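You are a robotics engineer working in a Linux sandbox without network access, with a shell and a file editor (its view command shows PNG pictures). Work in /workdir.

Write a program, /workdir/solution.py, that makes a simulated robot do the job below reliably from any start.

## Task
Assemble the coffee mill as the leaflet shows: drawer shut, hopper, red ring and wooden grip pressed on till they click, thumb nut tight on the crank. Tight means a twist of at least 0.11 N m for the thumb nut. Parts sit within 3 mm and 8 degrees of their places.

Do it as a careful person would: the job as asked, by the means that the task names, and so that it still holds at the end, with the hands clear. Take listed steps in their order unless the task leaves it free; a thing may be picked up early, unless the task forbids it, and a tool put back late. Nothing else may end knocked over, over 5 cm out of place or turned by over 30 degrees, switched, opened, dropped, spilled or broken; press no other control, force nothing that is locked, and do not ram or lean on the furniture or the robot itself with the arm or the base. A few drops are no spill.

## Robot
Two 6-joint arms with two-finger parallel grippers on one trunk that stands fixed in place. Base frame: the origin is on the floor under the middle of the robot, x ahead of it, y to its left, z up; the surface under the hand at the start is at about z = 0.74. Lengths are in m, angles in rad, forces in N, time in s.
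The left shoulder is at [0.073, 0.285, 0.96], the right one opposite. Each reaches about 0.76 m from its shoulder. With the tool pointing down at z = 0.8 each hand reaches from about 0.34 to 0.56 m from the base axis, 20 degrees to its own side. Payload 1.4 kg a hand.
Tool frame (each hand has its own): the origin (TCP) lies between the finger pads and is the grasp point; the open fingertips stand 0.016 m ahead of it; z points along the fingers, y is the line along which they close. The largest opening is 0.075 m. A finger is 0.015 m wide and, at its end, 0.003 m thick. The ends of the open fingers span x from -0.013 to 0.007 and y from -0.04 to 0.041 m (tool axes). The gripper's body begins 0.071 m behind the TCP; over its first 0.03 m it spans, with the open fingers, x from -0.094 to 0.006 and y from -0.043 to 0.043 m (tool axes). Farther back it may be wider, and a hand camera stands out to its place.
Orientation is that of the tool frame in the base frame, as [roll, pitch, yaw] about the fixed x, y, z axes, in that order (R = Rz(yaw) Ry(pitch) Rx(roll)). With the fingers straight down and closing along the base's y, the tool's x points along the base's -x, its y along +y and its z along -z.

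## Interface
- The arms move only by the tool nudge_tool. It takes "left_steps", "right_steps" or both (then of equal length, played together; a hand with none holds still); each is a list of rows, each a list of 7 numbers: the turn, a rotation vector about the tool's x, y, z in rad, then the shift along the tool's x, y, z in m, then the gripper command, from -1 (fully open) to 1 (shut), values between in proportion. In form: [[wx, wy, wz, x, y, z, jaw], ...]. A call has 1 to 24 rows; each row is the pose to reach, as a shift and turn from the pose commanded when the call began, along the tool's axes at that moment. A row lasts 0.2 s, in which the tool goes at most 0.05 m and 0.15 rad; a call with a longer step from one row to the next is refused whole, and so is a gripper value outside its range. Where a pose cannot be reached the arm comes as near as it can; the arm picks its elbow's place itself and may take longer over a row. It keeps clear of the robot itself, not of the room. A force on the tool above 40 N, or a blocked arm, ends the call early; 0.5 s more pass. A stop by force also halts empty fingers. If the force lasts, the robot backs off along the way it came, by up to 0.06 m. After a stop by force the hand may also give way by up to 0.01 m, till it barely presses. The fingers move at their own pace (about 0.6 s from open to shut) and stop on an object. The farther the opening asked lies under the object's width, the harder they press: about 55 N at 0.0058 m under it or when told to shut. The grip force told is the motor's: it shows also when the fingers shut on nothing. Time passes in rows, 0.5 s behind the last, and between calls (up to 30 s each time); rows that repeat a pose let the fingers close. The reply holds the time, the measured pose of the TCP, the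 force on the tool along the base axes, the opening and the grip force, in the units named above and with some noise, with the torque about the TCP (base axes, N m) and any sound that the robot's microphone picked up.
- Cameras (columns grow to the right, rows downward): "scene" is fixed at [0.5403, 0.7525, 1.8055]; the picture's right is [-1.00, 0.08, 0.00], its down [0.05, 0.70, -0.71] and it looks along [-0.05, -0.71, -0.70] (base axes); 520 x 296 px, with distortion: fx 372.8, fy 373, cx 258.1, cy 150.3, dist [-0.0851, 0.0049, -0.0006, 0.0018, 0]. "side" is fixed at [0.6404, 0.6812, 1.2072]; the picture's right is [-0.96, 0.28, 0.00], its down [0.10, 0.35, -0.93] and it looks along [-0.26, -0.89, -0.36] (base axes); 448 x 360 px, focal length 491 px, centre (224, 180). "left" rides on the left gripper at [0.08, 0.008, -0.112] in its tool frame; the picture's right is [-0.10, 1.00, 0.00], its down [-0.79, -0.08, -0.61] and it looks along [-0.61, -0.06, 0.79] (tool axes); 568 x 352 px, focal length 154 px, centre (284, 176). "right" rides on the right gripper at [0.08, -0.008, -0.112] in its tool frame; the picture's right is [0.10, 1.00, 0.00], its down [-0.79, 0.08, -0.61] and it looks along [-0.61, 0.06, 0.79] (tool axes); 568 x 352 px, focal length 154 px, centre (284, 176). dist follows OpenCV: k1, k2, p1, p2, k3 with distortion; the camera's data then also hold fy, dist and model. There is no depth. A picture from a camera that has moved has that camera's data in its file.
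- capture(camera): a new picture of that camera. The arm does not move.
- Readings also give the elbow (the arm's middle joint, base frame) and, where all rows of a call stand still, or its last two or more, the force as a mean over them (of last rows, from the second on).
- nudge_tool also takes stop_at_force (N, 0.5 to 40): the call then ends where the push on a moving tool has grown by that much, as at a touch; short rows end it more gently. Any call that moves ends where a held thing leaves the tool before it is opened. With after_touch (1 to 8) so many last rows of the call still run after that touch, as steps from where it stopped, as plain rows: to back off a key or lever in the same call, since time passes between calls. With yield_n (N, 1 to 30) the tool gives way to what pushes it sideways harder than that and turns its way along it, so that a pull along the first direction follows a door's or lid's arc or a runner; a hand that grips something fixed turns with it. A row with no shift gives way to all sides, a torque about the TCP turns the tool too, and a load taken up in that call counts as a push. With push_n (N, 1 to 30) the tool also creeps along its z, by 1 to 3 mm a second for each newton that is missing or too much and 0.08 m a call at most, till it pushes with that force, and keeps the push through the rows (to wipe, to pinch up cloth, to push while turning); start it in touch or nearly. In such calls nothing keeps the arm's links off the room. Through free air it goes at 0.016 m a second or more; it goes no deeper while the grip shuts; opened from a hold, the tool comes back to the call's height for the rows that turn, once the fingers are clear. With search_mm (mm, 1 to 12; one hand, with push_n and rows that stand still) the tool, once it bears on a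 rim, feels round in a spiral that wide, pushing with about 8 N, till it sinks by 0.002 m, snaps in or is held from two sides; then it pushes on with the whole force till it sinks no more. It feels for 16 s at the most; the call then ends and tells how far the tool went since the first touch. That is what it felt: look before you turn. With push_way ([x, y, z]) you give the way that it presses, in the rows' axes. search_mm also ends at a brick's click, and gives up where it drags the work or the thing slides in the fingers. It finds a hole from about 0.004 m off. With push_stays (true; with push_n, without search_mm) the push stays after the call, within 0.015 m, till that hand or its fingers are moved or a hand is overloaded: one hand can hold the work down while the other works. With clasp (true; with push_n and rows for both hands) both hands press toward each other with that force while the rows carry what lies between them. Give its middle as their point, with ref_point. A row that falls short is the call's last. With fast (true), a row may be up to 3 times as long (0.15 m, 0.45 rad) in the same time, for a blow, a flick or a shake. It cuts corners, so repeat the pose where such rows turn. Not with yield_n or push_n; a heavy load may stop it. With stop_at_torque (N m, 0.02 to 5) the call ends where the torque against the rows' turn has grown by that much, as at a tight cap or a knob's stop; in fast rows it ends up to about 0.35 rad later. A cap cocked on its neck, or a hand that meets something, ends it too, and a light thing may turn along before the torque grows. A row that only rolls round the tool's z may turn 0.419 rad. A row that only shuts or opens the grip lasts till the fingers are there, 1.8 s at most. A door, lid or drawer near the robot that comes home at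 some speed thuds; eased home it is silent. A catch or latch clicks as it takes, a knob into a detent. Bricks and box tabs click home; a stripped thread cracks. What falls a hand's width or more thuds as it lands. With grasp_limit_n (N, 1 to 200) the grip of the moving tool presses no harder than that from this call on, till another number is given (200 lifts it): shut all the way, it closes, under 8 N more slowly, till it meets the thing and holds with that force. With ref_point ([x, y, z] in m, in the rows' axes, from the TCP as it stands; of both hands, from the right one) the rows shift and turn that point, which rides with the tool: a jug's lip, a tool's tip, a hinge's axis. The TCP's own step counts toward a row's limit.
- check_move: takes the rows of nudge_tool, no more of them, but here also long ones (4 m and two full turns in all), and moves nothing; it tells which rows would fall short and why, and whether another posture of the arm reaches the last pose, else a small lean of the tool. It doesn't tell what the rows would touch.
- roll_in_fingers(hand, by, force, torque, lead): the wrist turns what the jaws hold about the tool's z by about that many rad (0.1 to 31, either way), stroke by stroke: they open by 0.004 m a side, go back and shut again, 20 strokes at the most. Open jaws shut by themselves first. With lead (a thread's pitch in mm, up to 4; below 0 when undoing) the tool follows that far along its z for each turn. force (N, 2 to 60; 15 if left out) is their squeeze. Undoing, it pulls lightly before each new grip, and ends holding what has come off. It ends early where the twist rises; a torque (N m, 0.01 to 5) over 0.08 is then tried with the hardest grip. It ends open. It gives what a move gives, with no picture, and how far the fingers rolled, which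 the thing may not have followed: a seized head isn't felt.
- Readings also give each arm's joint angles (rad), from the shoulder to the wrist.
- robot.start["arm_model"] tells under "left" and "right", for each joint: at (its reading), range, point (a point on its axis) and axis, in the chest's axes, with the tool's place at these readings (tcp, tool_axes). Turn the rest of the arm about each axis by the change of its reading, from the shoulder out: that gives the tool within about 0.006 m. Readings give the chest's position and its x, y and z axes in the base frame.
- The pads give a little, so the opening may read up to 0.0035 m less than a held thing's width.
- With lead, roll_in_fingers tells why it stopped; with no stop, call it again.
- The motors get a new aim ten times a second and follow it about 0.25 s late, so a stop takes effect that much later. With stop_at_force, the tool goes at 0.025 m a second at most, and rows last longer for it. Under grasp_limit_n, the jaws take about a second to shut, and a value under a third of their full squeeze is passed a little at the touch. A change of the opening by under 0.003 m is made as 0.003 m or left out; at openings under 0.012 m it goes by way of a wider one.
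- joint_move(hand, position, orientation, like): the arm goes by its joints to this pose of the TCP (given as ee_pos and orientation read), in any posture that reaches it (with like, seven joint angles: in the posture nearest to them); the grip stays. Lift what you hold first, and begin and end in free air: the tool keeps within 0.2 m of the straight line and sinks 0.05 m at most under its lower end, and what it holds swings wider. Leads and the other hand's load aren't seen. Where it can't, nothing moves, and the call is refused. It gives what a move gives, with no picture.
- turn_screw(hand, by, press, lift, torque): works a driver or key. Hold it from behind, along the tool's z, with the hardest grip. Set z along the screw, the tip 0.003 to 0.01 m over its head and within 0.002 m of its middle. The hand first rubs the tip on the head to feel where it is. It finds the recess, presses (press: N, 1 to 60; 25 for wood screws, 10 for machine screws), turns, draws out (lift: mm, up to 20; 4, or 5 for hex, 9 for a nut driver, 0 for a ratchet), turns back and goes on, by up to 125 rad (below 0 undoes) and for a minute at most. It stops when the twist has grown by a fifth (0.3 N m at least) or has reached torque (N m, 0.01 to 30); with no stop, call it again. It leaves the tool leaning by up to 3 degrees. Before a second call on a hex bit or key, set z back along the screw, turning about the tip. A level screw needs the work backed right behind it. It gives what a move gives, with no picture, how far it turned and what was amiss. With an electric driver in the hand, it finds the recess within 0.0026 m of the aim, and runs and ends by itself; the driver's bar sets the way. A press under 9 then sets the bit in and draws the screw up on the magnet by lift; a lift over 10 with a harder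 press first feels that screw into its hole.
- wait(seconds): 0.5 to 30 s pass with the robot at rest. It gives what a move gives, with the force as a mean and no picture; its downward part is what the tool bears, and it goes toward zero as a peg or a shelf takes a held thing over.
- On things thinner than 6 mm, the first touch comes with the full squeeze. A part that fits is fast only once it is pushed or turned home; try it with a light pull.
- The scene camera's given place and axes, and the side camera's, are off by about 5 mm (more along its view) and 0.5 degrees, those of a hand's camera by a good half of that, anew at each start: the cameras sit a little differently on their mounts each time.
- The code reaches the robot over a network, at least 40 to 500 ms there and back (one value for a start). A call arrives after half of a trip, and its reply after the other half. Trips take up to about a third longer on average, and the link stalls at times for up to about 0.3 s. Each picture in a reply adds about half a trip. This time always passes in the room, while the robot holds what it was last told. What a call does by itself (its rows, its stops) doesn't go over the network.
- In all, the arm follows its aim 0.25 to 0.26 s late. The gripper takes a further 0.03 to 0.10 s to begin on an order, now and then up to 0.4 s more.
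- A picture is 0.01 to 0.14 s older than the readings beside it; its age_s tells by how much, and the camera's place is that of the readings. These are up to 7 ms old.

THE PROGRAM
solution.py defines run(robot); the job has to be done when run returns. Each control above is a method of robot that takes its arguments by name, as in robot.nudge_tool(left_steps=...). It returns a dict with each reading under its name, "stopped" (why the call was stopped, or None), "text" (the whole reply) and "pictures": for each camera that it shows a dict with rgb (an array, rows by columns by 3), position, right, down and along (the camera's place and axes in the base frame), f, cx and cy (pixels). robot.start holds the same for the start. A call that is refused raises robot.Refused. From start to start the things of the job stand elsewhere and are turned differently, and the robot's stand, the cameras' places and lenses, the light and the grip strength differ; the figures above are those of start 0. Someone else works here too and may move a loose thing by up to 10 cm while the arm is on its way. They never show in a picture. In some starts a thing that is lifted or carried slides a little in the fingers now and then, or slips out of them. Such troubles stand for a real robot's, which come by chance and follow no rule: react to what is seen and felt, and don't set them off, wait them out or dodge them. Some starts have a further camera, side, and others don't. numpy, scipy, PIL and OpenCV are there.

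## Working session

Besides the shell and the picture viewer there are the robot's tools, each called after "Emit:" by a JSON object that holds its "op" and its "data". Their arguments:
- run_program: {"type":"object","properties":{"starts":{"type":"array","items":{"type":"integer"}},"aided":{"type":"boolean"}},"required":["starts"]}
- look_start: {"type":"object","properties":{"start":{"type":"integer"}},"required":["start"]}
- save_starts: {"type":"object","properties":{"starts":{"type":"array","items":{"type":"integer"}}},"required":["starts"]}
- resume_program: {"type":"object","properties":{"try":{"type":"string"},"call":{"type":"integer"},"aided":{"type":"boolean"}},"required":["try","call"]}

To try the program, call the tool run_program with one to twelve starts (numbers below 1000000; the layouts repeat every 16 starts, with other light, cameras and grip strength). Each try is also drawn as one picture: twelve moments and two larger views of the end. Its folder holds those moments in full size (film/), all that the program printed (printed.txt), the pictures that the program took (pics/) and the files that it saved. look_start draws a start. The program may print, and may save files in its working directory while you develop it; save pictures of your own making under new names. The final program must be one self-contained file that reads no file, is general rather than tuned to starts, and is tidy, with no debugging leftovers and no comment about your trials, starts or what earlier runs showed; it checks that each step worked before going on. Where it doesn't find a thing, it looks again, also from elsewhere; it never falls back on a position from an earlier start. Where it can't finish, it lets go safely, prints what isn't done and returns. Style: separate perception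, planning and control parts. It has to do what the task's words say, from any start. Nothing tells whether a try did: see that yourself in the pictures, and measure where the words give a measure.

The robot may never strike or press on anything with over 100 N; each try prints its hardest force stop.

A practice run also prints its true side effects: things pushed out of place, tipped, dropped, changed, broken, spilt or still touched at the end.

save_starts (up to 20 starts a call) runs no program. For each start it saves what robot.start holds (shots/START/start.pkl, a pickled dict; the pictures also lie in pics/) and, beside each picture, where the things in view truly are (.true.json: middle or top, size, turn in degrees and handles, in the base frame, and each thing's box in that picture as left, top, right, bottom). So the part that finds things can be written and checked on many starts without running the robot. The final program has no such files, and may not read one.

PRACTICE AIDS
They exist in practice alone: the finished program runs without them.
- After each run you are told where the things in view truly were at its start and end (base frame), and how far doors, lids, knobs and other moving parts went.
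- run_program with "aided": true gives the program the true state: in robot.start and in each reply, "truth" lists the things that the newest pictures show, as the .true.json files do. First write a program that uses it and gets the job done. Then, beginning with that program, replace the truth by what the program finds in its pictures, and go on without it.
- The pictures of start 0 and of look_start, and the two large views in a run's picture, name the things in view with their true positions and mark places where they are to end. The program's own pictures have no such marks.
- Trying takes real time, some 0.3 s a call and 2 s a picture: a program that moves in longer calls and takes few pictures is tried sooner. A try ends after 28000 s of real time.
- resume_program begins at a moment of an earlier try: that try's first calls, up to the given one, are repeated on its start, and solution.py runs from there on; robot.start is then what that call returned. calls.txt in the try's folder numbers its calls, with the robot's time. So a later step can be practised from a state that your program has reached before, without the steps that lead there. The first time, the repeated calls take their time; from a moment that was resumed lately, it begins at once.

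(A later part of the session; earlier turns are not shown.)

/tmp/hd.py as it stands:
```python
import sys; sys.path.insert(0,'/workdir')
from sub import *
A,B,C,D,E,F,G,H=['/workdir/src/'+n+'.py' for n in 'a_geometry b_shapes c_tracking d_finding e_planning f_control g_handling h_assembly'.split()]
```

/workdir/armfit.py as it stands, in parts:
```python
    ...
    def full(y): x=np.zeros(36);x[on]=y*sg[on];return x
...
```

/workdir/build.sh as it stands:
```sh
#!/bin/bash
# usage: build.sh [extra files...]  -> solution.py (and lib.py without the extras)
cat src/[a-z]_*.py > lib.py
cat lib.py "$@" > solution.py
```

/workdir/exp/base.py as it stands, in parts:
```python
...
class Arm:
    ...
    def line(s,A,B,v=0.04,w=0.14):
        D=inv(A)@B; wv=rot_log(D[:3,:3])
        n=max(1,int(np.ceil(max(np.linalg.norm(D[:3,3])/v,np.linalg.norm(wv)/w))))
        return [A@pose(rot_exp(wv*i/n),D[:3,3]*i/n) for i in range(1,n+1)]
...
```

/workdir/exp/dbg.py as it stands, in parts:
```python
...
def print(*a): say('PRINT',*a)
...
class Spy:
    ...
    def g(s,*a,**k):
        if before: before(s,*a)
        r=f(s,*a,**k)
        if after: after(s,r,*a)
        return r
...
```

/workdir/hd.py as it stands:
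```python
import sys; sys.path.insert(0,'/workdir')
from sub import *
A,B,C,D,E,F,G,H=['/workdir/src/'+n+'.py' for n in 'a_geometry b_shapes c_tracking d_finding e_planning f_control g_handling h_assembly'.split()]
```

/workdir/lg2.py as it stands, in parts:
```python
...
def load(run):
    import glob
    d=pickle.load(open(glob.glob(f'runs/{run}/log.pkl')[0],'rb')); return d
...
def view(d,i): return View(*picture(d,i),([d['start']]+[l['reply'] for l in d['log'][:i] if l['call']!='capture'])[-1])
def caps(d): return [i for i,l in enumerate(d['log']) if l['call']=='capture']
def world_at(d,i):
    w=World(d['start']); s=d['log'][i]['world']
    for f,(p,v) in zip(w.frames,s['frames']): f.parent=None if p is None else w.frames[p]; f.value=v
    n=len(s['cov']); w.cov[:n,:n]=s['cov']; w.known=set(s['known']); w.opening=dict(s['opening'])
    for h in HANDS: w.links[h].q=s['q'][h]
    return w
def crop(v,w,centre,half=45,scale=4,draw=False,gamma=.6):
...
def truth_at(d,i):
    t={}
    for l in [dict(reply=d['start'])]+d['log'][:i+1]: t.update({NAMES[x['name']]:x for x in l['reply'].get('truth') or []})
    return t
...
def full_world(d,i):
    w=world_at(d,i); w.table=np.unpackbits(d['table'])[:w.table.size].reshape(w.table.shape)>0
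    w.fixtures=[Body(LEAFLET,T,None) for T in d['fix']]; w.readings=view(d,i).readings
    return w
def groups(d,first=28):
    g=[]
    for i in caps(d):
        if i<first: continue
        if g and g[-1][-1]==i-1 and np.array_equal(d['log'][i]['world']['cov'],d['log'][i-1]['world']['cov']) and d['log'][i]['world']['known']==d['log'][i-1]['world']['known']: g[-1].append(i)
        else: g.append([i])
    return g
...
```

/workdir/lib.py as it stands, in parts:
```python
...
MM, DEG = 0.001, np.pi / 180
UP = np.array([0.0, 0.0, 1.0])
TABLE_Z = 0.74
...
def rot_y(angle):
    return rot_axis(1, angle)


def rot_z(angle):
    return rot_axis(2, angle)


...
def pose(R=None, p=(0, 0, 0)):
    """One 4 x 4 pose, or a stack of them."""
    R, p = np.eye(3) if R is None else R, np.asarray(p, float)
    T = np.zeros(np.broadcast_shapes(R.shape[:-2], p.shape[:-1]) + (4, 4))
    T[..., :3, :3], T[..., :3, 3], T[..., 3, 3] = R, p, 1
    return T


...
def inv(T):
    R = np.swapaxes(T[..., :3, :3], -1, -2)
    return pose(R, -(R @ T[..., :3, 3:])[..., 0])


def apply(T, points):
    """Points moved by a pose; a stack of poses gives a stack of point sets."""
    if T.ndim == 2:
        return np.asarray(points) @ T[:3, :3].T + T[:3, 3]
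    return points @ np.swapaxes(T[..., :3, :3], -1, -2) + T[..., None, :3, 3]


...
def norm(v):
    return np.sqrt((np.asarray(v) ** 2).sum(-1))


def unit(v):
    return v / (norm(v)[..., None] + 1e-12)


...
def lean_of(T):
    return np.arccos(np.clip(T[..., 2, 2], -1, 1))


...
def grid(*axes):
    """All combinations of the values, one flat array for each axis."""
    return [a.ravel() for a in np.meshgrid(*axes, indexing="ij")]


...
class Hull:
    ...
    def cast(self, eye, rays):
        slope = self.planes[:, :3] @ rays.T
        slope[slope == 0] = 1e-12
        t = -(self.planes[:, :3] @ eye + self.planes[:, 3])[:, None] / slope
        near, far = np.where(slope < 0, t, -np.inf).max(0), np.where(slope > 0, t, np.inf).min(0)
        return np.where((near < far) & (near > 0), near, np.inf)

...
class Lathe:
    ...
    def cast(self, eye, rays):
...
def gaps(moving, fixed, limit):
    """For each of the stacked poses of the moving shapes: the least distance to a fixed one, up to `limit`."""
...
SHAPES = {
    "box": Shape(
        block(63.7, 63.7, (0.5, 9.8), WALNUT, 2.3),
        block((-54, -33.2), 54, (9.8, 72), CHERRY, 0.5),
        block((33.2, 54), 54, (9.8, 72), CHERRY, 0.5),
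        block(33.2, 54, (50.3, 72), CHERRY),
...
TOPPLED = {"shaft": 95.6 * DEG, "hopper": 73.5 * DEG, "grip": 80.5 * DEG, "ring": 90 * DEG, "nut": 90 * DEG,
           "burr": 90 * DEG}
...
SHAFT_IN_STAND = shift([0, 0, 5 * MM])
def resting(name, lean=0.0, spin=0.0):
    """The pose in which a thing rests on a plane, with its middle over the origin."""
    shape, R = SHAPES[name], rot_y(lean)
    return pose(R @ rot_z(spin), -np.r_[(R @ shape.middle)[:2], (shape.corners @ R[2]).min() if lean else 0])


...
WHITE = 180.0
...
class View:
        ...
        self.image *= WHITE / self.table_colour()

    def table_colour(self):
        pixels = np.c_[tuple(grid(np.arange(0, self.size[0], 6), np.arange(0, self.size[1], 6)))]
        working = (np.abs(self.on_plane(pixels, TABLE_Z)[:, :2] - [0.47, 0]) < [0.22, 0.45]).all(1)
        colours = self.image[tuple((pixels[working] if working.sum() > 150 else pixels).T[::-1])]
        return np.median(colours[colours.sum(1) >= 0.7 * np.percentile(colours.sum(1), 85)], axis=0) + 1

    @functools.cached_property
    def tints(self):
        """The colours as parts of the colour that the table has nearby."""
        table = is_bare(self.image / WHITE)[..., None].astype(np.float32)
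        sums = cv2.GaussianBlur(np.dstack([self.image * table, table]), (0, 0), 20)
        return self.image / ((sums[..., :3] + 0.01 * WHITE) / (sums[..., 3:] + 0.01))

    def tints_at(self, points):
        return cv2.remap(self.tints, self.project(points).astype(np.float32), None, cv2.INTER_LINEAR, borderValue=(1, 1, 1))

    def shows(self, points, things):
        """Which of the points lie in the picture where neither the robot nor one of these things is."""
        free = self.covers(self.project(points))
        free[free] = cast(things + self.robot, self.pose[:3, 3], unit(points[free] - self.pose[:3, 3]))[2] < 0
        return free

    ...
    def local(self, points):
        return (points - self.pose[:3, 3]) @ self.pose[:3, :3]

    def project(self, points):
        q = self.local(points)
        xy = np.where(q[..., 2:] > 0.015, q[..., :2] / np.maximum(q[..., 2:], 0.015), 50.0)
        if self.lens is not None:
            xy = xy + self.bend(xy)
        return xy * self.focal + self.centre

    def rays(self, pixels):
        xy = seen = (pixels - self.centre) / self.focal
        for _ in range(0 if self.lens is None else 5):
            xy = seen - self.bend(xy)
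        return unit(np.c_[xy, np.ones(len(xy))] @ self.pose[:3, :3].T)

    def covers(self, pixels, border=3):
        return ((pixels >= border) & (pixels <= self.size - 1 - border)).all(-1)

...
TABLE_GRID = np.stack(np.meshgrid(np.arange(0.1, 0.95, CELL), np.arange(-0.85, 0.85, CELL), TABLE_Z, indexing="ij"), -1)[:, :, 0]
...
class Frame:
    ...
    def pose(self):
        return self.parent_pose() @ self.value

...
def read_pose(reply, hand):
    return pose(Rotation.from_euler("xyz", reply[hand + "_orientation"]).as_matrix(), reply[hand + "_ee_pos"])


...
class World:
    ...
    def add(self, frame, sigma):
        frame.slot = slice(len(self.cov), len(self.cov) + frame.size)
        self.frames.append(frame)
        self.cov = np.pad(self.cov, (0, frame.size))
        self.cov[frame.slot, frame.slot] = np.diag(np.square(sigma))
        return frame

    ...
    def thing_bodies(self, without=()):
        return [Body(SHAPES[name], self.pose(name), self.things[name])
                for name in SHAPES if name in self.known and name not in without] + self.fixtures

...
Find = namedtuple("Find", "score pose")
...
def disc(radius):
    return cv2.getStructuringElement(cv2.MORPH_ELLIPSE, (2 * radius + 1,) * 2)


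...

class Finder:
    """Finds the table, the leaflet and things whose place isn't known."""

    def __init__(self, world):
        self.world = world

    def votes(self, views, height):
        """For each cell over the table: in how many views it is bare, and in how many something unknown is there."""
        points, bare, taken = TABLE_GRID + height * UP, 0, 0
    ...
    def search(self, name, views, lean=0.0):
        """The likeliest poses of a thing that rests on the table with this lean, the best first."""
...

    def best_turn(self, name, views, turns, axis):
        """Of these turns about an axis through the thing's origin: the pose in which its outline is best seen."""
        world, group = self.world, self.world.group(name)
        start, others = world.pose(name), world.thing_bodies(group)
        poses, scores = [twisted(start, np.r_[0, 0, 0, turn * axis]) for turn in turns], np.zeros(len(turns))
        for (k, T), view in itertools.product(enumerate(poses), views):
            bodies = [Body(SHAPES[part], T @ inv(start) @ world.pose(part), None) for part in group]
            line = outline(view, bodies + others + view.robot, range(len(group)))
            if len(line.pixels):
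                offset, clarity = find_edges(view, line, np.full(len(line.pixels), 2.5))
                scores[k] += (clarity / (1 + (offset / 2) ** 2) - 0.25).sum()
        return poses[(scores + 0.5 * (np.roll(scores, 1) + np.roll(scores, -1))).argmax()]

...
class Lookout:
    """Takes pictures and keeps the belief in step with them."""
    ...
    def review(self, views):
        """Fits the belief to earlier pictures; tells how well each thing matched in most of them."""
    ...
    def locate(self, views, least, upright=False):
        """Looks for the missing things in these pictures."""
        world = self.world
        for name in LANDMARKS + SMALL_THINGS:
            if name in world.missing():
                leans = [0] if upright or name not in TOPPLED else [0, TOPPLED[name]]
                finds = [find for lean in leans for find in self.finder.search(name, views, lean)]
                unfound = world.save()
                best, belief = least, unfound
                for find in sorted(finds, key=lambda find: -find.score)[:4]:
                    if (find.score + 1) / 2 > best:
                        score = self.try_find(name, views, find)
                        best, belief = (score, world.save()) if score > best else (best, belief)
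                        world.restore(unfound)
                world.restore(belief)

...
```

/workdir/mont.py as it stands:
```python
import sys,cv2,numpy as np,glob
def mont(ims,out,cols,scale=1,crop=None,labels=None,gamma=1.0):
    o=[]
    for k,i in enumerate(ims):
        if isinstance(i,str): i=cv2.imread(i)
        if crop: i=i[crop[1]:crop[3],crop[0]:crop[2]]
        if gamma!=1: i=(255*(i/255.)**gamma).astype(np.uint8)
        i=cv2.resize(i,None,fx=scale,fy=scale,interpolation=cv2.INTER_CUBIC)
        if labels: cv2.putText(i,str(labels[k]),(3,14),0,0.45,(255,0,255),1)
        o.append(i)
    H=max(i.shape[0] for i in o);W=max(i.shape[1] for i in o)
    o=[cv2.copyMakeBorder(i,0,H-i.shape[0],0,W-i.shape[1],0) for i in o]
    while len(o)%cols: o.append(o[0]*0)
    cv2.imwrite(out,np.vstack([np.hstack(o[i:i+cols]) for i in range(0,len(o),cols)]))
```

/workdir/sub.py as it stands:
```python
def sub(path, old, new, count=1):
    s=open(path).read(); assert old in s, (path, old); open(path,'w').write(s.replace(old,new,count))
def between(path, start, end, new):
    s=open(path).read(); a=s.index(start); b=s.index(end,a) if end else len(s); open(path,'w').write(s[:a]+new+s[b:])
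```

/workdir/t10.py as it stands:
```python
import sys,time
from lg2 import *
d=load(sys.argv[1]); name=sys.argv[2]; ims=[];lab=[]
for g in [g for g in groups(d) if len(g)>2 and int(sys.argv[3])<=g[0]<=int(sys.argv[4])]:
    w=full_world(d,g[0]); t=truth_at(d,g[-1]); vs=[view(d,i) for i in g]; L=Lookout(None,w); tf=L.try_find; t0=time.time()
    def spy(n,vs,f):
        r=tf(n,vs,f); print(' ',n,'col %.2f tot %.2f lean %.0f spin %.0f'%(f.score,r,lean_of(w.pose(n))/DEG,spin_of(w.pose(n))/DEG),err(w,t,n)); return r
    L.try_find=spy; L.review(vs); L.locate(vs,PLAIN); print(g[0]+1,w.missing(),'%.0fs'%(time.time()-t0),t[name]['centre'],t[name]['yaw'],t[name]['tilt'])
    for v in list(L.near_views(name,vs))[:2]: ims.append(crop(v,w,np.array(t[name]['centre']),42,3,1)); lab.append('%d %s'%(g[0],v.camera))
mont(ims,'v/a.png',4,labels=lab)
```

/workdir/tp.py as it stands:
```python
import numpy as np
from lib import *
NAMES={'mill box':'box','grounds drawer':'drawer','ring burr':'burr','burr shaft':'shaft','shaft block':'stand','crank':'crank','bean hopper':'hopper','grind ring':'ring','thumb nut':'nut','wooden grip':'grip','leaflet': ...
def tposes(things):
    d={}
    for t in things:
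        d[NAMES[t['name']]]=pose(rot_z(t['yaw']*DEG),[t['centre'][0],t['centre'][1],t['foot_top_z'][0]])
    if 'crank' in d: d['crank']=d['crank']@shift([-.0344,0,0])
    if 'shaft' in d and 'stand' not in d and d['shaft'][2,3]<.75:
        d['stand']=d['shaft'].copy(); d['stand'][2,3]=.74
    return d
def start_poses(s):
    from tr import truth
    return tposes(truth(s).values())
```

View /workdir/v/a.png

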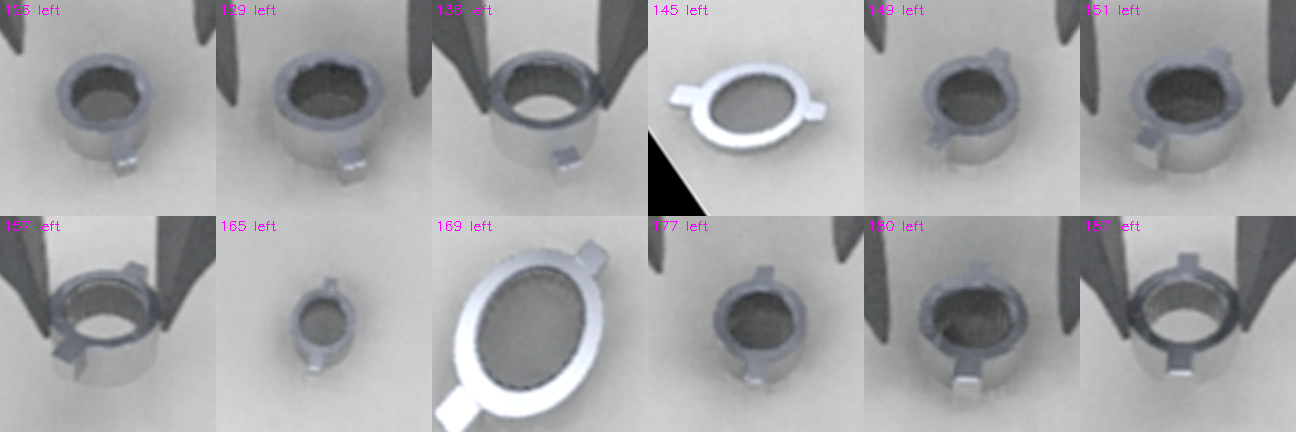

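```bash
cd /workdir && cat > t13.py <<'EOF'
import sys,glob
from lg2 import *
for p in sys.argv[1:]:
  for r in sorted(glob.glob('runs/'+p)):
    try: d=load(r[5:])
    except Exception: continue
    L=d['log']
    for i,l in enumerate(L):
        s=l['reply'].get('stopped') or ''
        if 'left the tool' in s:
            h='left' if '(left' in s else 'right'; T=read_pose(l['reply'],h)
            j=max(k for k in range(i) if L[k]['call']!='capture'); T0=read_pose(L[j]['reply'],h)
            t0=truth_at(d,j); 
            if not t0: continue
            n=min(t0,key=lambda n:norm(np.array(t0[n]['centre'])-T0[:3,3]-0.005*T0[:3,2])-(0.04 if n in('box','drawer') else 0))
            k=min([c for c in caps(d) if c>i] or [len(L)-1]); t1=truth_at(d,min(k+3,len(L)-1))[n]
            print(r[5:],i+1,n,s[11:17],'from',((T0[:3,3]-[0,0,.74])*1e3).round(),'at',((T[:3,3]-[0,0,.74])*1e3).round(),'turned %.0f'%(lean_of(T@inv(T0))/DEG),'w %.0f'%(l['reply'][h+'_grip_width']*1e3),'->',((np.array(t1['centre'])-[0,0,.74])*1e3).round(),t1['tilt'])
EOF
python3 t13.py '01[0-9]_*' '02[0-2]_*' | sed 's/\. / /g; s/\.\]/]/g; s/  */ /g'
```

```text
010_start2 32 box row 5 from [562 -16 101] at [581 -9 181] turned 7 w 0 -> [559 -18 48] 0
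018_start10 139 nut row 3 from [296 6 192] at [305 2 192] turned 1 w 0 -> [293 0 179] 0
020_start0 44 box row 8 from [ 487 -104 141] at [399 -34 173] turned 4 w 0 -> [409 -58 48] 0
020_start2 243 hopper row 6 from [ 527 -310 94] at [ 504 -238 139] turned 5 w 0 -> [ 434 -302 38] 74
020_start7 303 hopper row 9 from [ 336 -383 98] at [ 305 -291 104] turned 1 w 0 -> [ 326 -304 30] 0
020_start7 418 ring row 6 from [ 448 -273 19] at [ 447 -272 56] turned 0 w 0 -> [ 450 -275 7] 0
020_start7 495 crank row 3 from [ 540 -292 60] at [ 533 -256 77] turned 1 w 0 -> [ 550 -299 12] 0
021_start0 43 box row 14 from [ 488 -103 144] at [328 4 173] turned 6 w 1 -> [353 -21 48] 0
021_start0 463 nut row 14 from [303 12 196] at [314 -6 191] turned 9 w 0 -> [305 -3 179] 1
021_start2 471 nut row 12 from [300 -28 188] at [315 -34 190] turned 1 w 0 -> [299 -24 179] 0
021_start2 512 nut row 12 from [300 -28 189] at [316 -32 189] turned 2 w 0 -> [299 -24 179] 1
021_start7 395 crank row 5 from [ 542 -294 23] at [ 541 -294 60] turned 0 w 0 -> [ 547 -308 12] 0
022_start8 137 burr row 5 from [415 392 67] at [427 322 82] turned 0 w 0 -> [344 387 10] 180
022_start8 158 burr row 5 from [338 385 66] at [371 323 87] turned 1 w 0 -> [379 332 10] 180
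022_start8 302 hopper row 5 from [452 94 57] at [453 94 100] turned 0 w 0 -> [446 94 30] 0
022_start8 325 hopper row 3 from [444 101 94] at [448 99 149] turned 0 w 0 -> [382 74 38] 74
022_start8 349 hopper row 5 from [382 74 94] at [382 76 131] turned 0 w 0 -> [371 80 38] 74
022_start9 58 drawer row 5 from [464 290 41] at [463 289 81] turned 0 w 0 -> [492 307 22] 0
022_start9 263 hopper row 9 from [ 514 -223 98] at [ 479 -110 153] turned 13 w 0 -> [ 398 -156 38] 74
022_start9 442 crank row 5 from [ 588 -357 27] at [ 586 -357 63] turned 0 w 0 -> [ 585 -359 12] 0
```

```bash
cd /workdir && python3 - <<'EOF'
from lg2 import *
import re
ims=[];lab=[]
for r in ('022_start3','022_start13'):
    d=load(r); n=[int(l.split()[0]) for l in open(f'runs/{r}/out.txt') if 'DROPPED shaft' in l][0]
    cs=[i for i in caps(d) if n<=i<n+45]
    t=truth_at(d,cs[-1]); c=np.array(t['shaft']['centre']); got=[]
    for i in cs:
        w=world_at(d,i); v=view(d,i); v.pose=w.cameras[v.camera].pose
        if v.covers(v.project(c[None]),15)[0]: got.append((v.focal[0]/v.local(c[None])[0,2],i,v,w))
    print(r,n,[(i,v.camera,round(s)) for s,i,v,w in got])
    seen=set();k=0
    for s,i,v,w in sorted(got,key=lambda g:-g[0]):
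        key=(v.camera,round(s/20))
        if key in seen or k>=5: continue
        seen.add(key);k+=1; half=s*.1
        ims.append(cv2.resize(crop(v,w,c,half,120/half),(240,240))); lab.append('%d %s'%(i,v.camera))
mont(ims,'v/a.png',5,labels=lab)
EOF
```

```text
022_start3 183 [(185, 'scene', 428), (186, 'side', 456), (187, 'left', 589), (188, 'right', 314), (189, 'scene', 428), (190, 'side', 456), (193, 'left', 308), (194, 'scene', 428), (196, 'left', 464), (201, 'scene', 428), (205, 'scene', 428), (207, 'right', 282), (209, 'right', 194), (211, 'right', 197), (212, 'scene', 428), (214, 'scene', 428), (215, 'side', 456), (216, 'left', 294), (217, 'right', 310), (218, 'scene', 428), (219, 'side', 456), (220, 'left', 294), (221, 'right', 310), (222, 'scene', 428), (223, 'side', 456), (225, 'left', 307), (226, 'scene', 428)]
022_start13 206 [(208, 'scene', 482), (209, 'side', 411), (211, 'right', 325), (212, 'scene', 482), (213, 'side', 411), (216, 'left', 366), (217, 'scene', 482), (219, 'left', 546), (224, 'scene', 482), (228, 'scene', 482), (230, 'right', 320), (232, 'right', 218), (234, 'right', 214), (235, 'scene', 482), (237, 'scene', 482), (238, 'side', 411), (239, 'left', 331), (240, 'right', 321), (246, 'scene', 482), (247, 'side', 411), (249, 'right', 322)]
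```

View /workdir/v/a.png

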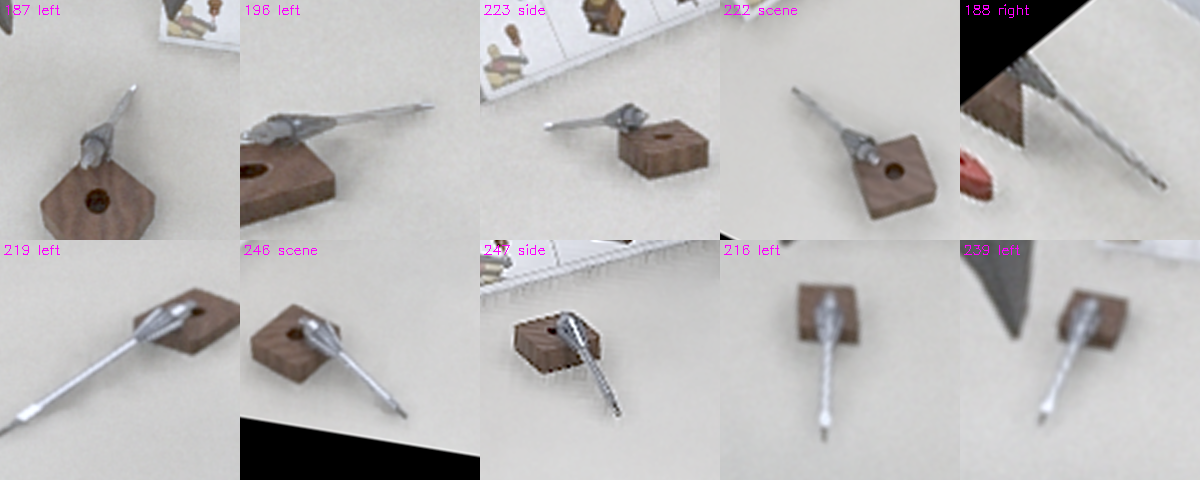

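```bash
cd /workdir && cat > /tmp/e.py <<'EOF'
from hd import *
sub(C,'''    def tints_at(self, points):''','''    @functools.cached_property
    def grain(self):
        """How lines run at each pixel: cosine and sine of twice their angle, the smaller the fainter they are."""
        dy, dx = np.gradient(np.log(cv2.GaussianBlur(self.image.mean(-1), (0, 0), 0.6) + 10))
        sums = cv2.GaussianBlur(np.dstack([dy * dy - dx * dx, -2 * dx * dy, dx * dx + dy * dy]), (0, 0), 1.2)
        return sums[..., :2] / (sums[..., 2:] + 0.045 ** 2)

    def tints_at(self, points):''')
sub(D,'''class Finder:''','''class Streaks:
    """The lines in some views that no known thing accounts for. The shiny shaft has no colour to go by, but is one."""

    # Marks along and beside the shaft (mm), and how much a line there speaks for it.
    ALONG, BESIDE, WEIGHT = np.transpose([*((z, 0, 1) for z in (4, 50, 64, 78, 92, 106, 119)), (-12, 0, -1), (134, 0, -1),
                                          *((z, y, weight) for z, weight in ((27, 0.7), (96, -0.7)) for y in (-10, 10))])

    def __init__(self, views, things):
        self.grains = {}
        for view in views:
            pixels = np.stack(np.meshgrid(*(np.arange(1, size, 3) for size in view.size)), -1)
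            free = cast(things + view.robot, view.pose[:3, 3], view.rays(pixels.reshape(-1, 2)))[2] < 0
            free = cv2.erode(cv2.resize(free.reshape(pixels.shape[:2]).astype(np.float32), tuple(view.size)), disc(2))
            self.grains[view] = np.dstack([view.grain * free[..., None], free])

    def at(self, view, points):
        """Grain and weight at these points; nearer views count for more."""
        seen = cv2.remap(self.grains[view], view.project(points).astype(np.float32), None, cv2.INTER_LINEAR)
        return seen * np.minimum(view.focal[0] / norm(points - view.pose[:3, 3]) / 450, 1)[..., None] ** 2

    def strength(self, points):
        seen = [self.at(view, points) for view in self.grains]
        return sum(norm(s[..., :2]) for s in seen) / (sum(s[..., 2] for s in seen) + 0.5)

    def scores(self, poses):
        """For each of these poses of the shaft: how much of it shows as a line."""
        total, possible = 0, 1.5
        axis = apply(poses, np.outer(self.ALONG * MM, UP))
        for view in self.grains:
            beside = unit(np.cross(poses[:, :3, 2], axis[:, 0] - view.pose[:3, 3]))
            seen = self.at(view, axis + self.BESIDE[:, None] * MM * beside[:, None])
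            x, y = unit(np.diff(view.project(axis[:, :2]), axis=1)[:, 0]).T
            total = total + (seen[..., 0] * (x * x - y * y)[:, None] + seen[..., 1] * (2 * x * y)[:, None]).clip(0) @ self.WEIGHT
            possible = possible + seen[..., 2] @ self.WEIGHT.clip(0)
        return total / possible


class Finder:''')
sub(D,'''    def best_turn(self, name''','''    def search_shaft(self, views):
        """The likeliest poses of the dropped shaft: back in its stand, lying, or leaning on something with either end."""
        streaks, random = Streaks(views, self.world.thing_bodies()), np.random.default_rng(0)

        def poses(x, y, yaw, lean):
            R = rot_z(yaw) @ rot_y(lean)
            foot = np.c_[x, y] - 75 * MM * R[:, :2, 2]
            return pose(R, np.c_[foot, TABLE_Z - (R[:, 2] @ SHAPES["shaft"].corners.T).min(1)])

        found = [self.world.pose("stand") @ SHAFT_IN_STAND]
        for lean in np.array([62, 82, 95.6, 109]) * DEG:
            height = apply(resting("shaft", lean), 75 * MM * UP)[2]
            strength = streaks.strength(TABLE_GRID + height * UP) * self.world.table
            cell, yaw = grid(strength.argsort(None)[-250:], np.arange(0, 360, 4) * DEG)
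            guesses = np.c_[TABLE_GRID.reshape(-1, 3)[cell.astype(int), :2], yaw, np.full(len(yaw), lean)]
            for scatter in np.outer([1, 0.7, 0.5, 0.3, 0], [4 * MM, 4 * MM, 3 * DEG, 2 * DEG]):
                best = guesses[streaks.scores(poses(*guesses.T)).argsort()[::-1][:20]]
                guesses = np.repeat(best, 60, axis=0) + scatter * random.normal(size=(1200, 4))
            found.append(poses(*best.T)[0])
        return [Find(min(1.5 * score, 1), T) for score, T in zip(streaks.scores(np.array(found)), found)]

    def best_turn(self, name''')
sub(D,'''                finds = [find for lean in leans for find in self.finder.search(name, views, lean)]
''','''                finds = self.finder.search_shaft(views) if name == "shaft" else [
                    find for lean in leans for find in self.finder.search(name, views, lean)]
''')
EOF
python3 /tmp/e.py && ./build.sh exp/dbg.py && for a in "022_start3 shaft 183 190" "022_start13 shaft 206 215" "022_start13 shaft 237 247"; do python3 t10.py $a; done; grep -n "DROPPED" runs/022_start5/out.txt
```

```text
  shaft col 0.95 tot 0.00 lean 64 spin 1 [-493.56 -115.12    9.  ]
  shaft col 0.87 tot 0.82 lean 77 spin 0 [-437.21 -348.47    0.79]
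  shaft col 0.85 tot 0.00 lean 94 spin 0 [-415.51 -388.94  -13.08]
  shaft col 0.77 tot 0.72 lean 99 spin 1 [-430.53 -372.59    0.36]
186 [] 3s [0.645, 0.483, 0.762] -40.0 109
  shaft col 1.00 tot 0.00 lean 57 spin 0 [-467.85   10.1    14.62]
  shaft col 1.00 tot 0.00 lean 84 spin 0 [-446.68  -10.24   -5.46]
  shaft col 1.00 tot 0.00 lean 97 spin 0 [-426.37  -17.12  -12.61]
  shaft col 1.00 tot 0.00 lean 103 spin 0 [-423.11  -10.31   -6.62]
209 ['shaft'] 2s [0.573, 0.415, 0.762] -95.0 109
  shaft col 1.00 tot 0.00 lean 57 spin 0 [-468.56   10.29   15.05]
  shaft col 1.00 tot 0.00 lean 85 spin 0 [-445.88  -10.5    -6.  ]
  shaft col 1.00 tot 0.00 lean 97 spin 0 [-427.32  -16.66  -12.11]
  shaft col 1.00 tot 0.00 lean 102 spin 0 [-422.81  -11.8    -7.22]
238 ['shaft'] 3s [0.573, 0.415, 0.762] -95.0 109
  shaft col 1.00 tot 0.00 lean 57 spin 0 [-468.18    9.87   14.89]
  shaft col 1.00 tot 0.00 lean 83 spin 0 [-453.05   -9.87   -4.73]
  shaft col 1.00 tot 0.00 lean 97 spin 0 [-426.8   -16.76  -12.46]
  shaft col 1.00 tot 0.00 lean 102 spin 0 [-422.24  -11.55   -7.21]
247 ['shaft'] 3s [0.573, 0.415, 0.762] -95.0 109
21:171 DROPPED shaft e-t [ 4.8  0.6 36.8] yaw 2 tilt 1/0 foot 5
```

```bash
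cd /workdir && cat > t14.py <<'EOF'
import sys
from lg2 import *
d=load(sys.argv[1]); g=[g for g in groups(d) if len(g)>2 and g[0]>=int(sys.argv[2])][0]
w=full_world(d,g[0]); t=truth_at(d,g[-1]); vs=[view(d,i) for i in g]; L=Lookout(None,w); L.review(vs)
S=Streaks(vs,w.thing_bodies()); fs=L.finder.search_shaft(vs); ims=[]
for v in vs:
    G=S.grains[v]; im=(v.image[...,::-1]*.5*(.4+.6*G[...,2:])); im[...,2]+=norm(G[...,:2])*200
    im=im.clip(0,255).astype(np.uint8).copy()
    for f in fs:
        p=v.project(apply(f.pose,np.array([[0,0,0],[0,0,.123]]))).clip(-999,999).astype(int); cv2.line(im,tuple(p[0]),tuple(p[1]),(0,255,0))
    ims.append(cv2.resize(im,(480,300)))
mont(ims,'v/a.png',2)
EOF
python3 t14.py 022_start3 183
```

```text
(no output)
```

View /workdir/v/a.png

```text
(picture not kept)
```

```bash
cd /workdir && cat > /tmp/e.py <<'EOF'
from hd import *
between(C,'''    def grain(self):''','''        sums = cv2.GaussianBlur(np.dstack([dy''','''    def grain(self):
        """How thin lines run at each pixel: cosine and sine of twice their angle, the smaller the fainter they are."""
        grey = self.image.mean(-1)
        behind = cv2.medianBlur(grey.clip(0, 255).astype(np.uint8), 21).astype(np.float32)
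        dy, dx = np.gradient(cv2.GaussianBlur((grey - behind) / WHITE, (0, 0), 0.6))
''')
sub(C,"0.045 ** 2","0.03 ** 2")
sub(D,"tuple(view.size)), disc(2))","tuple(view.size)), disc(4))")
EOF
python3 /tmp/e.py && ./build.sh exp/dbg.py && for a in "022_start3 shaft 183 190" "022_start13 shaft 206 215" "022_start13 shaft 237 240" "022_start5 shaft 171 180"; do python3 t10.py $a; done
```

```text
  shaft col 0.76 tot 0.00 lean 65 spin 0 [-429.54 -311.57    7.64]
  shaft col 0.74 tot 0.69 lean 79 spin 0 [-434.28 -362.02   -0.82]
  shaft col 0.73 tot 0.00 lean 103 spin 0 [-421.6  -347.33   -6.59]
  shaft col 0.64 tot 0.71 lean 109 spin -1 [ 3.62  4.53 -0.8 ]
186 [] 3s [0.645, 0.483, 0.762] -40.0 109
  shaft col 0.96 tot 0.72 lean 108 spin -4 [ 1.37 10.    0.45]
  shaft col 0.95 tot 0.77 lean 106 spin -1 [ 1.74 10.06 -0.98]
  shaft col 0.90 tot 0.68 lean 88 spin 1 [-5.45  6.49 -9.43]
  shaft col 0.89 tot 0.61 lean 65 spin 0 [2.76 8.51 7.15]
209 [] 4s [0.573, 0.415, 0.762] -95.0 109
  shaft col 0.89 tot 0.62 lean 68 spin 0 [-407.12   -5.56    5.04]
  shaft col 0.85 tot 0.60 lean 108 spin -3 [1.41 9.34 0.69]
  shaft col 0.82 tot 0.61 lean 78 spin -2 [-1.81 10.45  1.35]
  shaft col 0.82 tot 0.62 lean 91 spin -1 [ 4.97  4.3  -8.58]
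238 ['shaft'] 4s [0.573, 0.415, 0.762] -95.0 109
  shaft col 0.62 tot 0.76 lean 0 spin 0 [ 3.92  1.39 -0.48]
  shaft col 0.58 tot 0.50 lean 112 spin -3 [ 94.78 451.75 -49.44]
  shaft col 0.57 tot 0.00 lean 65 spin 0 [ 71.79 399.62 -37.34]
  shaft col 0.57 tot 0.00 lean 76 spin -1 [103.18 467.04 -44.95]
174 [] 3s [0.525, 0.307, 0.807] -102.0 0
```

```bash
cd /workdir && cat > /tmp/e.py <<'EOF'
from hd import *
between(D,'''    def scores(self, poses):''','''class Finder:''','''    def scores(self, poses):
        """For each of these poses of the shaft: how much of it shows as a line. One view alone counts for little."""
        axis, counts = apply(poses, np.outer(self.ALONG * MM, UP)), []
        for view in self.grains:
            beside = unit(np.cross(poses[:, :3, 2], axis[:, 0] - view.pose[:3, 3]))
            seen = self.at(view, axis + self.BESIDE[:, None] * MM * beside[:, None])
            x, y = unit(np.diff(view.project(axis[:, :2]), axis=1)).transpose(2, 0, 1)
            along = np.maximum(seen[..., 0] * (x * x - y * y) + seen[..., 1] * 2 * x * y, 0)
            counts.append([along @ self.WEIGHT, seen[..., 2] @ self.WEIGHT.clip(0)])
        counts = np.array(counts)
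        shown, possible = counts.sum(0) - 0.7 * np.take_along_axis(counts, counts[:, :1].argmax(0)[None], 0)[0]
        return shown / (possible + 2)


''')
sub(D,"min(1.5 * score, 1)","min(1.7 * score, 1)")
EOF
python3 /tmp/e.py && ./build.sh exp/dbg.py && sed -i "s/err(w,t,n)); return r/(err(w,t,n)-err(w,t,'stand')).round()); return r/" t10.py && for a in "022_start3 shaft 183 190" "022_start3 shaft 213 216" "022_start13 shaft 206 215" "022_start13 shaft 237 240" "022_start5 shaft 171 180"; do python3 t10.py $a; done; python3 t14.py 022_start3 183
```

```text
  shaft col 0.70 tot 0.50 lean 63 spin -1 [-14.  15.   8.]
  shaft col 0.69 tot 0.52 lean 70 spin -1 [ -8. -16.   6.]
  shaft col 0.62 tot 0.63 lean 110 spin 11 [ 0. -1. -0.]
  shaft col 0.49 tot 0.00 lean 95 spin 0 [-137. -978.  -15.]
186 ['shaft'] 5s [0.645, 0.483, 0.762] -40.0 109
  shaft col 0.86 tot 0.85 lean 109 spin 2 [ 1.  1. -1.]
  shaft col 0.84 tot 0.62 lean 109 spin 2 [10.  9. -7.]
  shaft col 0.82 tot 0.00 lean 62 spin 1 [ 6.  4. 10.]
  shaft col 0.78 tot 0.58 lean 70 spin 2 [-10.  10.   4.]
215 [] 4s [0.645, 0.483, 0.762] -40.0 109
  shaft col 0.97 tot 0.71 lean 100 spin 15 [-9. 12. 15.]
  shaft col 0.95 tot 0.73 lean 109 spin -4 [-0.  0. -0.]
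  shaft col 0.90 tot 0.00 lean 82 spin 1 [-11.   1.  -3.]
  shaft col 0.88 tot 0.61 lean 65 spin -0 [-8.  3.  6.]
209 [] 4s [0.573, 0.415, 0.762] -95.0 109
  shaft col 0.83 tot 0.58 lean 95 spin 1 [-8. 11. 17.]
  shaft col 0.77 tot 0.55 lean 76 spin -2 [-4. -1.  3.]
  shaft col 0.77 tot 0.54 lean 75 spin -2 [-4. -1.  4.]
  shaft col 0.61 tot 0.51 lean 56 spin 1 [-400.  -15.   15.]
238 ['shaft'] 5s [0.573, 0.415, 0.762] -95.0 109
  shaft col 0.50 tot 0.70 lean 0 spin 0 [-1. -0. -2.]
  shaft col 0.47 tot 0.00 lean 96 spin 0 [ -56. -945.  -60.]
  shaft col 0.47 tot 0.00 lean 56 spin 0 [  118. -1148.   -30.]
  shaft col 0.46 tot 0.00 lean 115 spin 0 [  128. -1168.   -40.]
174 [] 4s [0.525, 0.307, 0.807] -102.0 0
```

```bash
cd /workdir && cat > /tmp/e.py <<'EOF'
from hd import *
sub(D,"Streaks(views, self.world.thing_bodies())",'Streaks(views, self.world.thing_bodies(["stand"]))')
EOF
python3 /tmp/e.py && ./build.sh exp/dbg.py && cat > sh1.sh <<'EOF'
for a in "022_start3 shaft 183 190" "022_start3 shaft 213 216" "022_start13 shaft 206 215" "022_start13 shaft 237 240" "022_start5 shaft 171 180"; do python3 t10.py $a | sed 's/shaft col//; s/spin -*[0-9]*//; s/  */ /g' | tr '\n' '|'; echo; done
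EOF
bash sh1.sh
```

```text
 0.71 tot 0.52 lean 58 [ 6. 5. 13.]| 0.63 tot 0.00 lean 78 [14. -2. -4.]| 0.61 tot 0.69 lean 109 [ 1. 1. -1.]| 0.56 tot 0.00 lean 101 [-60. 29. -10.]|186 ['shaft'] 4s [0.645, 0.483, 0.762] -40.0 109|
 0.82 tot 0.57 lean 109 [ -7. -14. 6.]| 0.81 tot 0.00 lean 56 [ 5. 7. 15.]| 0.71 tot 0.00 lean 81 [16. 2. -6.]| 0.57 tot 0.54 lean 89 [-40. 10. -10.]|215 ['shaft'] 4s [0.645, 0.483, 0.762] -40.0 109|
 0.97 tot 0.72 lean 109 [-1. -0. -1.]| 0.95 tot 0.69 lean 102 [ 1. -1. -2.]| 0.91 tot 0.63 lean 78 [-6. 2. -2.]| 0.81 tot 0.00 lean 60 [ 5. 0. 11.]|209 [] 5s [0.573, 0.415, 0.762] -95.0 109|
 0.82 tot 0.67 lean 111 [-1. -2. 2.]| 0.81 tot 0.61 lean 103 [ 1. -2. -4.]| 0.81 tot 0.57 lean 75 [-3. -0. 3.]| 0.67 tot 0.51 lean 58 [ 4. 2. 13.]|238 ['shaft'] 5s [0.573, 0.415, 0.762] -95.0 109|
 0.62 tot 0.00 lean 96 [-23. 44. -60.]| 0.49 tot 0.00 lean 84 [ 39. 28. -52.]| 0.48 tot 0.00 lean 113 [ 25. -17. -42.]| 0.47 tot 0.00 lean 56 [ 118. -1148. -30.]|174 ['shaft'] 6s [0.525, 0.307, 0.807] -102.0 0|
```

```bash
cd /workdir && cat > /tmp/e.py <<'EOF'
from hd import *
between(D,'''    def search_shaft(self, views):''','''    def best_turn(self, name''','''    def search_shaft(self, views):
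        """The likeliest poses of the dropped shaft: back in its stand, lying, or leaning on something with either end."""
        shape, things, random = SHAPES["shaft"], self.world.thing_bodies(), np.random.default_rng(0)
        streaks, in_stand = Streaks(views, things), self.world.pose("stand") @ SHAFT_IN_STAND

        def poses(x, y, yaw, lean):
            R = rot_z(yaw) @ rot_y(lean)
            return pose(R, np.c_[np.c_[x, y] - 75 * MM * R[:, :2, 2], TABLE_Z - (R[:, 2] @ shape.corners.T).min(1)])

        finds = [Find(streaks.scores(in_stand[None])[0] + 0.15, in_stand)]
        for lean in (TOPPLED["shaft"], 60 * DEG, 80 * DEG, 109 * DEG):
            leans = lean != TOPPLED["shaft"]
            strength = streaks.strength(TABLE_GRID + apply(resting("shaft", lean), 75 * MM * UP) * UP) * self.world.table
            cell, yaw = grid(strength.argsort(None)[-250:], np.arange(0, 360, 4) * DEG)
            guesses = np.c_[TABLE_GRID.reshape(-1, 3)[cell.astype(int), :2], yaw, np.full(len(yaw), lean)]
            guesses = guesses[streaks.scores(poses(*guesses.T)).argsort()[-600:]]
            for scatter in np.outer([1, 0.8, 0.5, 0.3, 0], [6 * MM, 6 * MM, 3 * DEG, 3 * DEG * leans]):
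                tried = poses(*guesses.T)
                gap = gaps([(shape, tried)], things, 30 * MM)
                scores = streaks.scores(tried) - 30 * np.maximum(-gap, gap * leans)
                guesses = np.repeat(guesses[scores.argsort()[-15:]], 40, axis=0) + scatter * random.normal(size=(600, 4))
            finds.append(Find(scores.max(), tried[scores.argmax()]))
        return finds

''')
sub(D,"return shown / (possible + 2)","return 1.7 * shown / (possible + 2)")
sub(D,"how much of it shows as a line. One view alone counts for little.","how well it shows as a line (1: plainly). One view alone counts for little.")
EOF
python3 /tmp/e.py && ./build.sh exp/dbg.py && bash sh1.sh
```

```text
 0.68 tot 0.00 lean 70 [ -8. -16. 6.]| 0.59 tot 0.70 lean 109 [ 1. 2. -1.]| 0.56 tot 0.43 lean 71 [-4. 4. 4.]| 0.49 tot 0.00 lean 96 [-136. -978. -15.]|186 ['shaft'] 5s [0.645, 0.483, 0.762] -40.0 109|
 0.86 tot 0.84 lean 109 [ 1. 1. -1.]| 0.72 tot 0.52 lean 79 [-6. -6. -3.]| 0.71 tot 0.52 lean 77 [-6. 6. -1.]|215 [] 4s [0.645, 0.483, 0.762] -40.0 109|
 0.96 tot 0.74 lean 108 [-0. -0. -1.]| 0.87 tot 0.59 lean 81 [-10. 1. -4.]| 0.70 tot 0.00 lean 96 [-44. 1. -15.]| 0.62 tot 0.00 lean 60 [-9. 9. 12.]|209 [] 5s [0.573, 0.415, 0.762] -95.0 109|
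 0.81 tot 0.67 lean 108 [-0. -0. -1.]| 0.75 tot 0.57 lean 74 [-3. -0. 2.]| 0.69 tot 0.55 lean 82 [-7. 1. -0.]| 0.40 tot 0.00 lean 57 [-1. 14. 14.]|238 ['shaft'] 5s [0.573, 0.415, 0.762] -95.0 109|
 0.65 tot 0.78 lean 0 [-1. -0. -2.]|174 [] 2s [0.525, 0.307, 0.807] -102.0 0|
```

```bash
cd /workdir && grep -n "TOPPLED\|RIGHTING_TURN\|resting(" src/* dry*.py | cut -c1-170; cat dry4.py; sed -n 108,120p src/a_geometry.py
```

```text
src/b_shapes.py:51:TOPPLED = {"shaft": 95.6 * DEG, "hopper": 73.5 * DEG, "grip": 80.5 * DEG, "ring": 90 * DEG, "nut": 90 * DEG,
src/b_shapes.py:57:def resting(name, lean=0.0, spin=0.0):
src/b_shapes.py:65:    lean = TOPPLED[name] if lean_of(T) > np.pi / 4 else 0.0
src/b_shapes.py:67:    return pose(R, [*T[:2, 3], TABLE_Z + resting(name, lean)[2, 3]])
src/d_finding.py:156:        rests = [resting(name, lean, spin * DEG) for spin in (range(0, 180, 45) if lean and name in TWO_ENDED else [0])]
src/d_finding.py:178:        for lean in (TOPPLED["shaft"], 60 * DEG, 80 * DEG, 109 * DEG):
src/d_finding.py:179:            leans = lean != TOPPLED["shaft"]
src/d_finding.py:180:            strength = streaks.strength(TABLE_GRID + apply(resting("shaft", lean), 75 * MM * UP) * UP) * self.world.table
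src/d_finding.py:324:                leans = [0] if upright or name not in TOPPLED else [0, TOPPLED[name]]
src/e_planning.py:79:LIFT, RAKE_WAY, RIGHTING_TURN, DEAD_END = 40 * MM, 70 * MM, 68 * DEG, 10.0
src/e_planning.py:222:            spots, extra = self.free_spots(name, resting(name), keep_clear)
src/e_planning.py:223:            drops = spots @ resting(name, max(lean - RIGHTING_TURN, 0), spin)
src/e_planning.py:224:            plans.append(self.by_way_of(name, drops, spots @ resting(name, 0, spin), extra, onward))
src/e_planning.py:228:            lying = resting(name, TOPPLED[name], spin)
dry4.py:15:        T=S.pose(S.rot_z(rng.uniform(0,6.28)),np.r_[xy,S.TABLE_Z])@S.resting(name,S.TOPPLED[name],rng.uniform(0,6.28) if name=='hopper' else np.pi/2*(name=='bu
import sys,pickle,time
FAR=len(sys.argv)>3; name,count=sys.argv[1],int(sys.argv[2]); sys.argv=[0,'10']
src=open('dry.py').read().replace("S.run(fake)","").replace("v/dry{n}.txt","v/dry_{name}.txt")
exec(src)
order=['drawer','burr','shaft','hopper','ring','crank','nut','grip']
for k in range(count):
    rng=np.random.default_rng(k); n=int(rng.integers(16)); fake.__init__(n)
    h=S.Handler(fake); h.take_stock(); w=h.world; a=S.Assembly(h)
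    plan,inway=h.planner.site(); w.put('box',plan.goal,np.ones(6))
    for p in order[:order.index(name)]:
        T=w.pose('box')@S.shift(S.DRAWER_HOME) if p=='drawer' else w.pose(S.SEATS[p].base)@a.seat_poses(p)[0]
        w.put(p,T,np.ones(6),w.things['box'])
    for _ in range(50):
        xy=w.pose(name)[:2,3]+rng.normal(size=2)*.04
        T=S.pose(S.rot_z(rng.uniform(0,6.28)),np.r_[xy,S.TABLE_Z])@S.resting(name,S.TOPPLED[name],rng.uniform(0,6.28) if name=='hopper' else np.pi/2*(name=='burr'))
        if S.gaps([(S.SHAPES[name],T[None])],w.thing_bodies([name]),.01)[0]>.002: break
    if FAR: T=S.pose(S.rot_z(k),[.06+.70+.005*k,-.3+.6*(n in(0,7,15,4,11,12,10)),.74])
    w.put(name,T,np.ones(6)); log=[]
    op=h.pick
    def pick(nm,p): log.append('%s%.1f/%d'%(p.hand[0],p.cost,np.degrees(S.lean_of(p.goal)))); op(nm,p)
    P=h.planner; tools=(w.pose(name)@P.grasps[name].approach)[None]
    log.append('reach %s free %s gap %.0f'%([int(np.isfinite(P.reach_costs(name,x,tools,S.LIFT,.3)).sum()) for x in S.HANDS],[int(np.isfinite(c).sum()) for c in P.pick_costs(name).values()],1e3*S.gaps([(S.SHAPES[name],T[None])],w.thing_bodies([name]),.1)[0]))
    def wo(nm): pass
    h.write_off=wo; orake=h.planner.rake
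    def rk(nm):
        r=orake(nm); T=r[1]; log.append('RAKE %s t%.0f z%.0f'%(r[0][0],np.degrees(np.arccos(-T[2,2])),(T[2,3]+.016*T[2,2]-.74)*1e3))
        h.write_off=lambda nm: w.put(nm,S.shift((r[2]-r[1])[:3,3])@w.pose(nm),np.ones(6)); return r
    h.planner.rake=rk
    h.pick=pick; t0=time.time(); seat=S.SEATS[name]
    for tr in range(5):
        try: h.fetch(name,w.pose(seat.base)@a.seat_poses(name),seat.stops[0]*1e-3+.014,w.group('box')); log.append('OK'); break
        except S.Setback as e: log.append('!'+str(e)[:8]); h.recover()
    hand=min(S.HANDS,key=lambda x:np.linalg.norm(xy-S.ARM_BASE[x][:2]))
    print(name,k,'L%d'%n,(xy*1e3).round(),'d%.0f'%(np.linalg.norm(xy-S.ARM_BASE[hand][:2])*1e3),'axis %.0f'%np.degrees(S.wrap(np.arctan2(T[1,2],T[0,2])-S.bearing(hand,xy))),*log,'%.0fs'%(time.time()-t0),flush=True)
def yaw_of(T):
    return np.arctan2(T[..., 1, 0], T[..., 0, 0])


def lean_of(T):
    return np.arccos(np.clip(T[..., 2, 2], -1, 1))


def spin_of(T):
    """How far a toppled thing is rolled about its own axis."""
    return np.arctan2(T[2, 1], -T[2, 0]) if lean_of(T) > np.pi / 4 else 0.0
```

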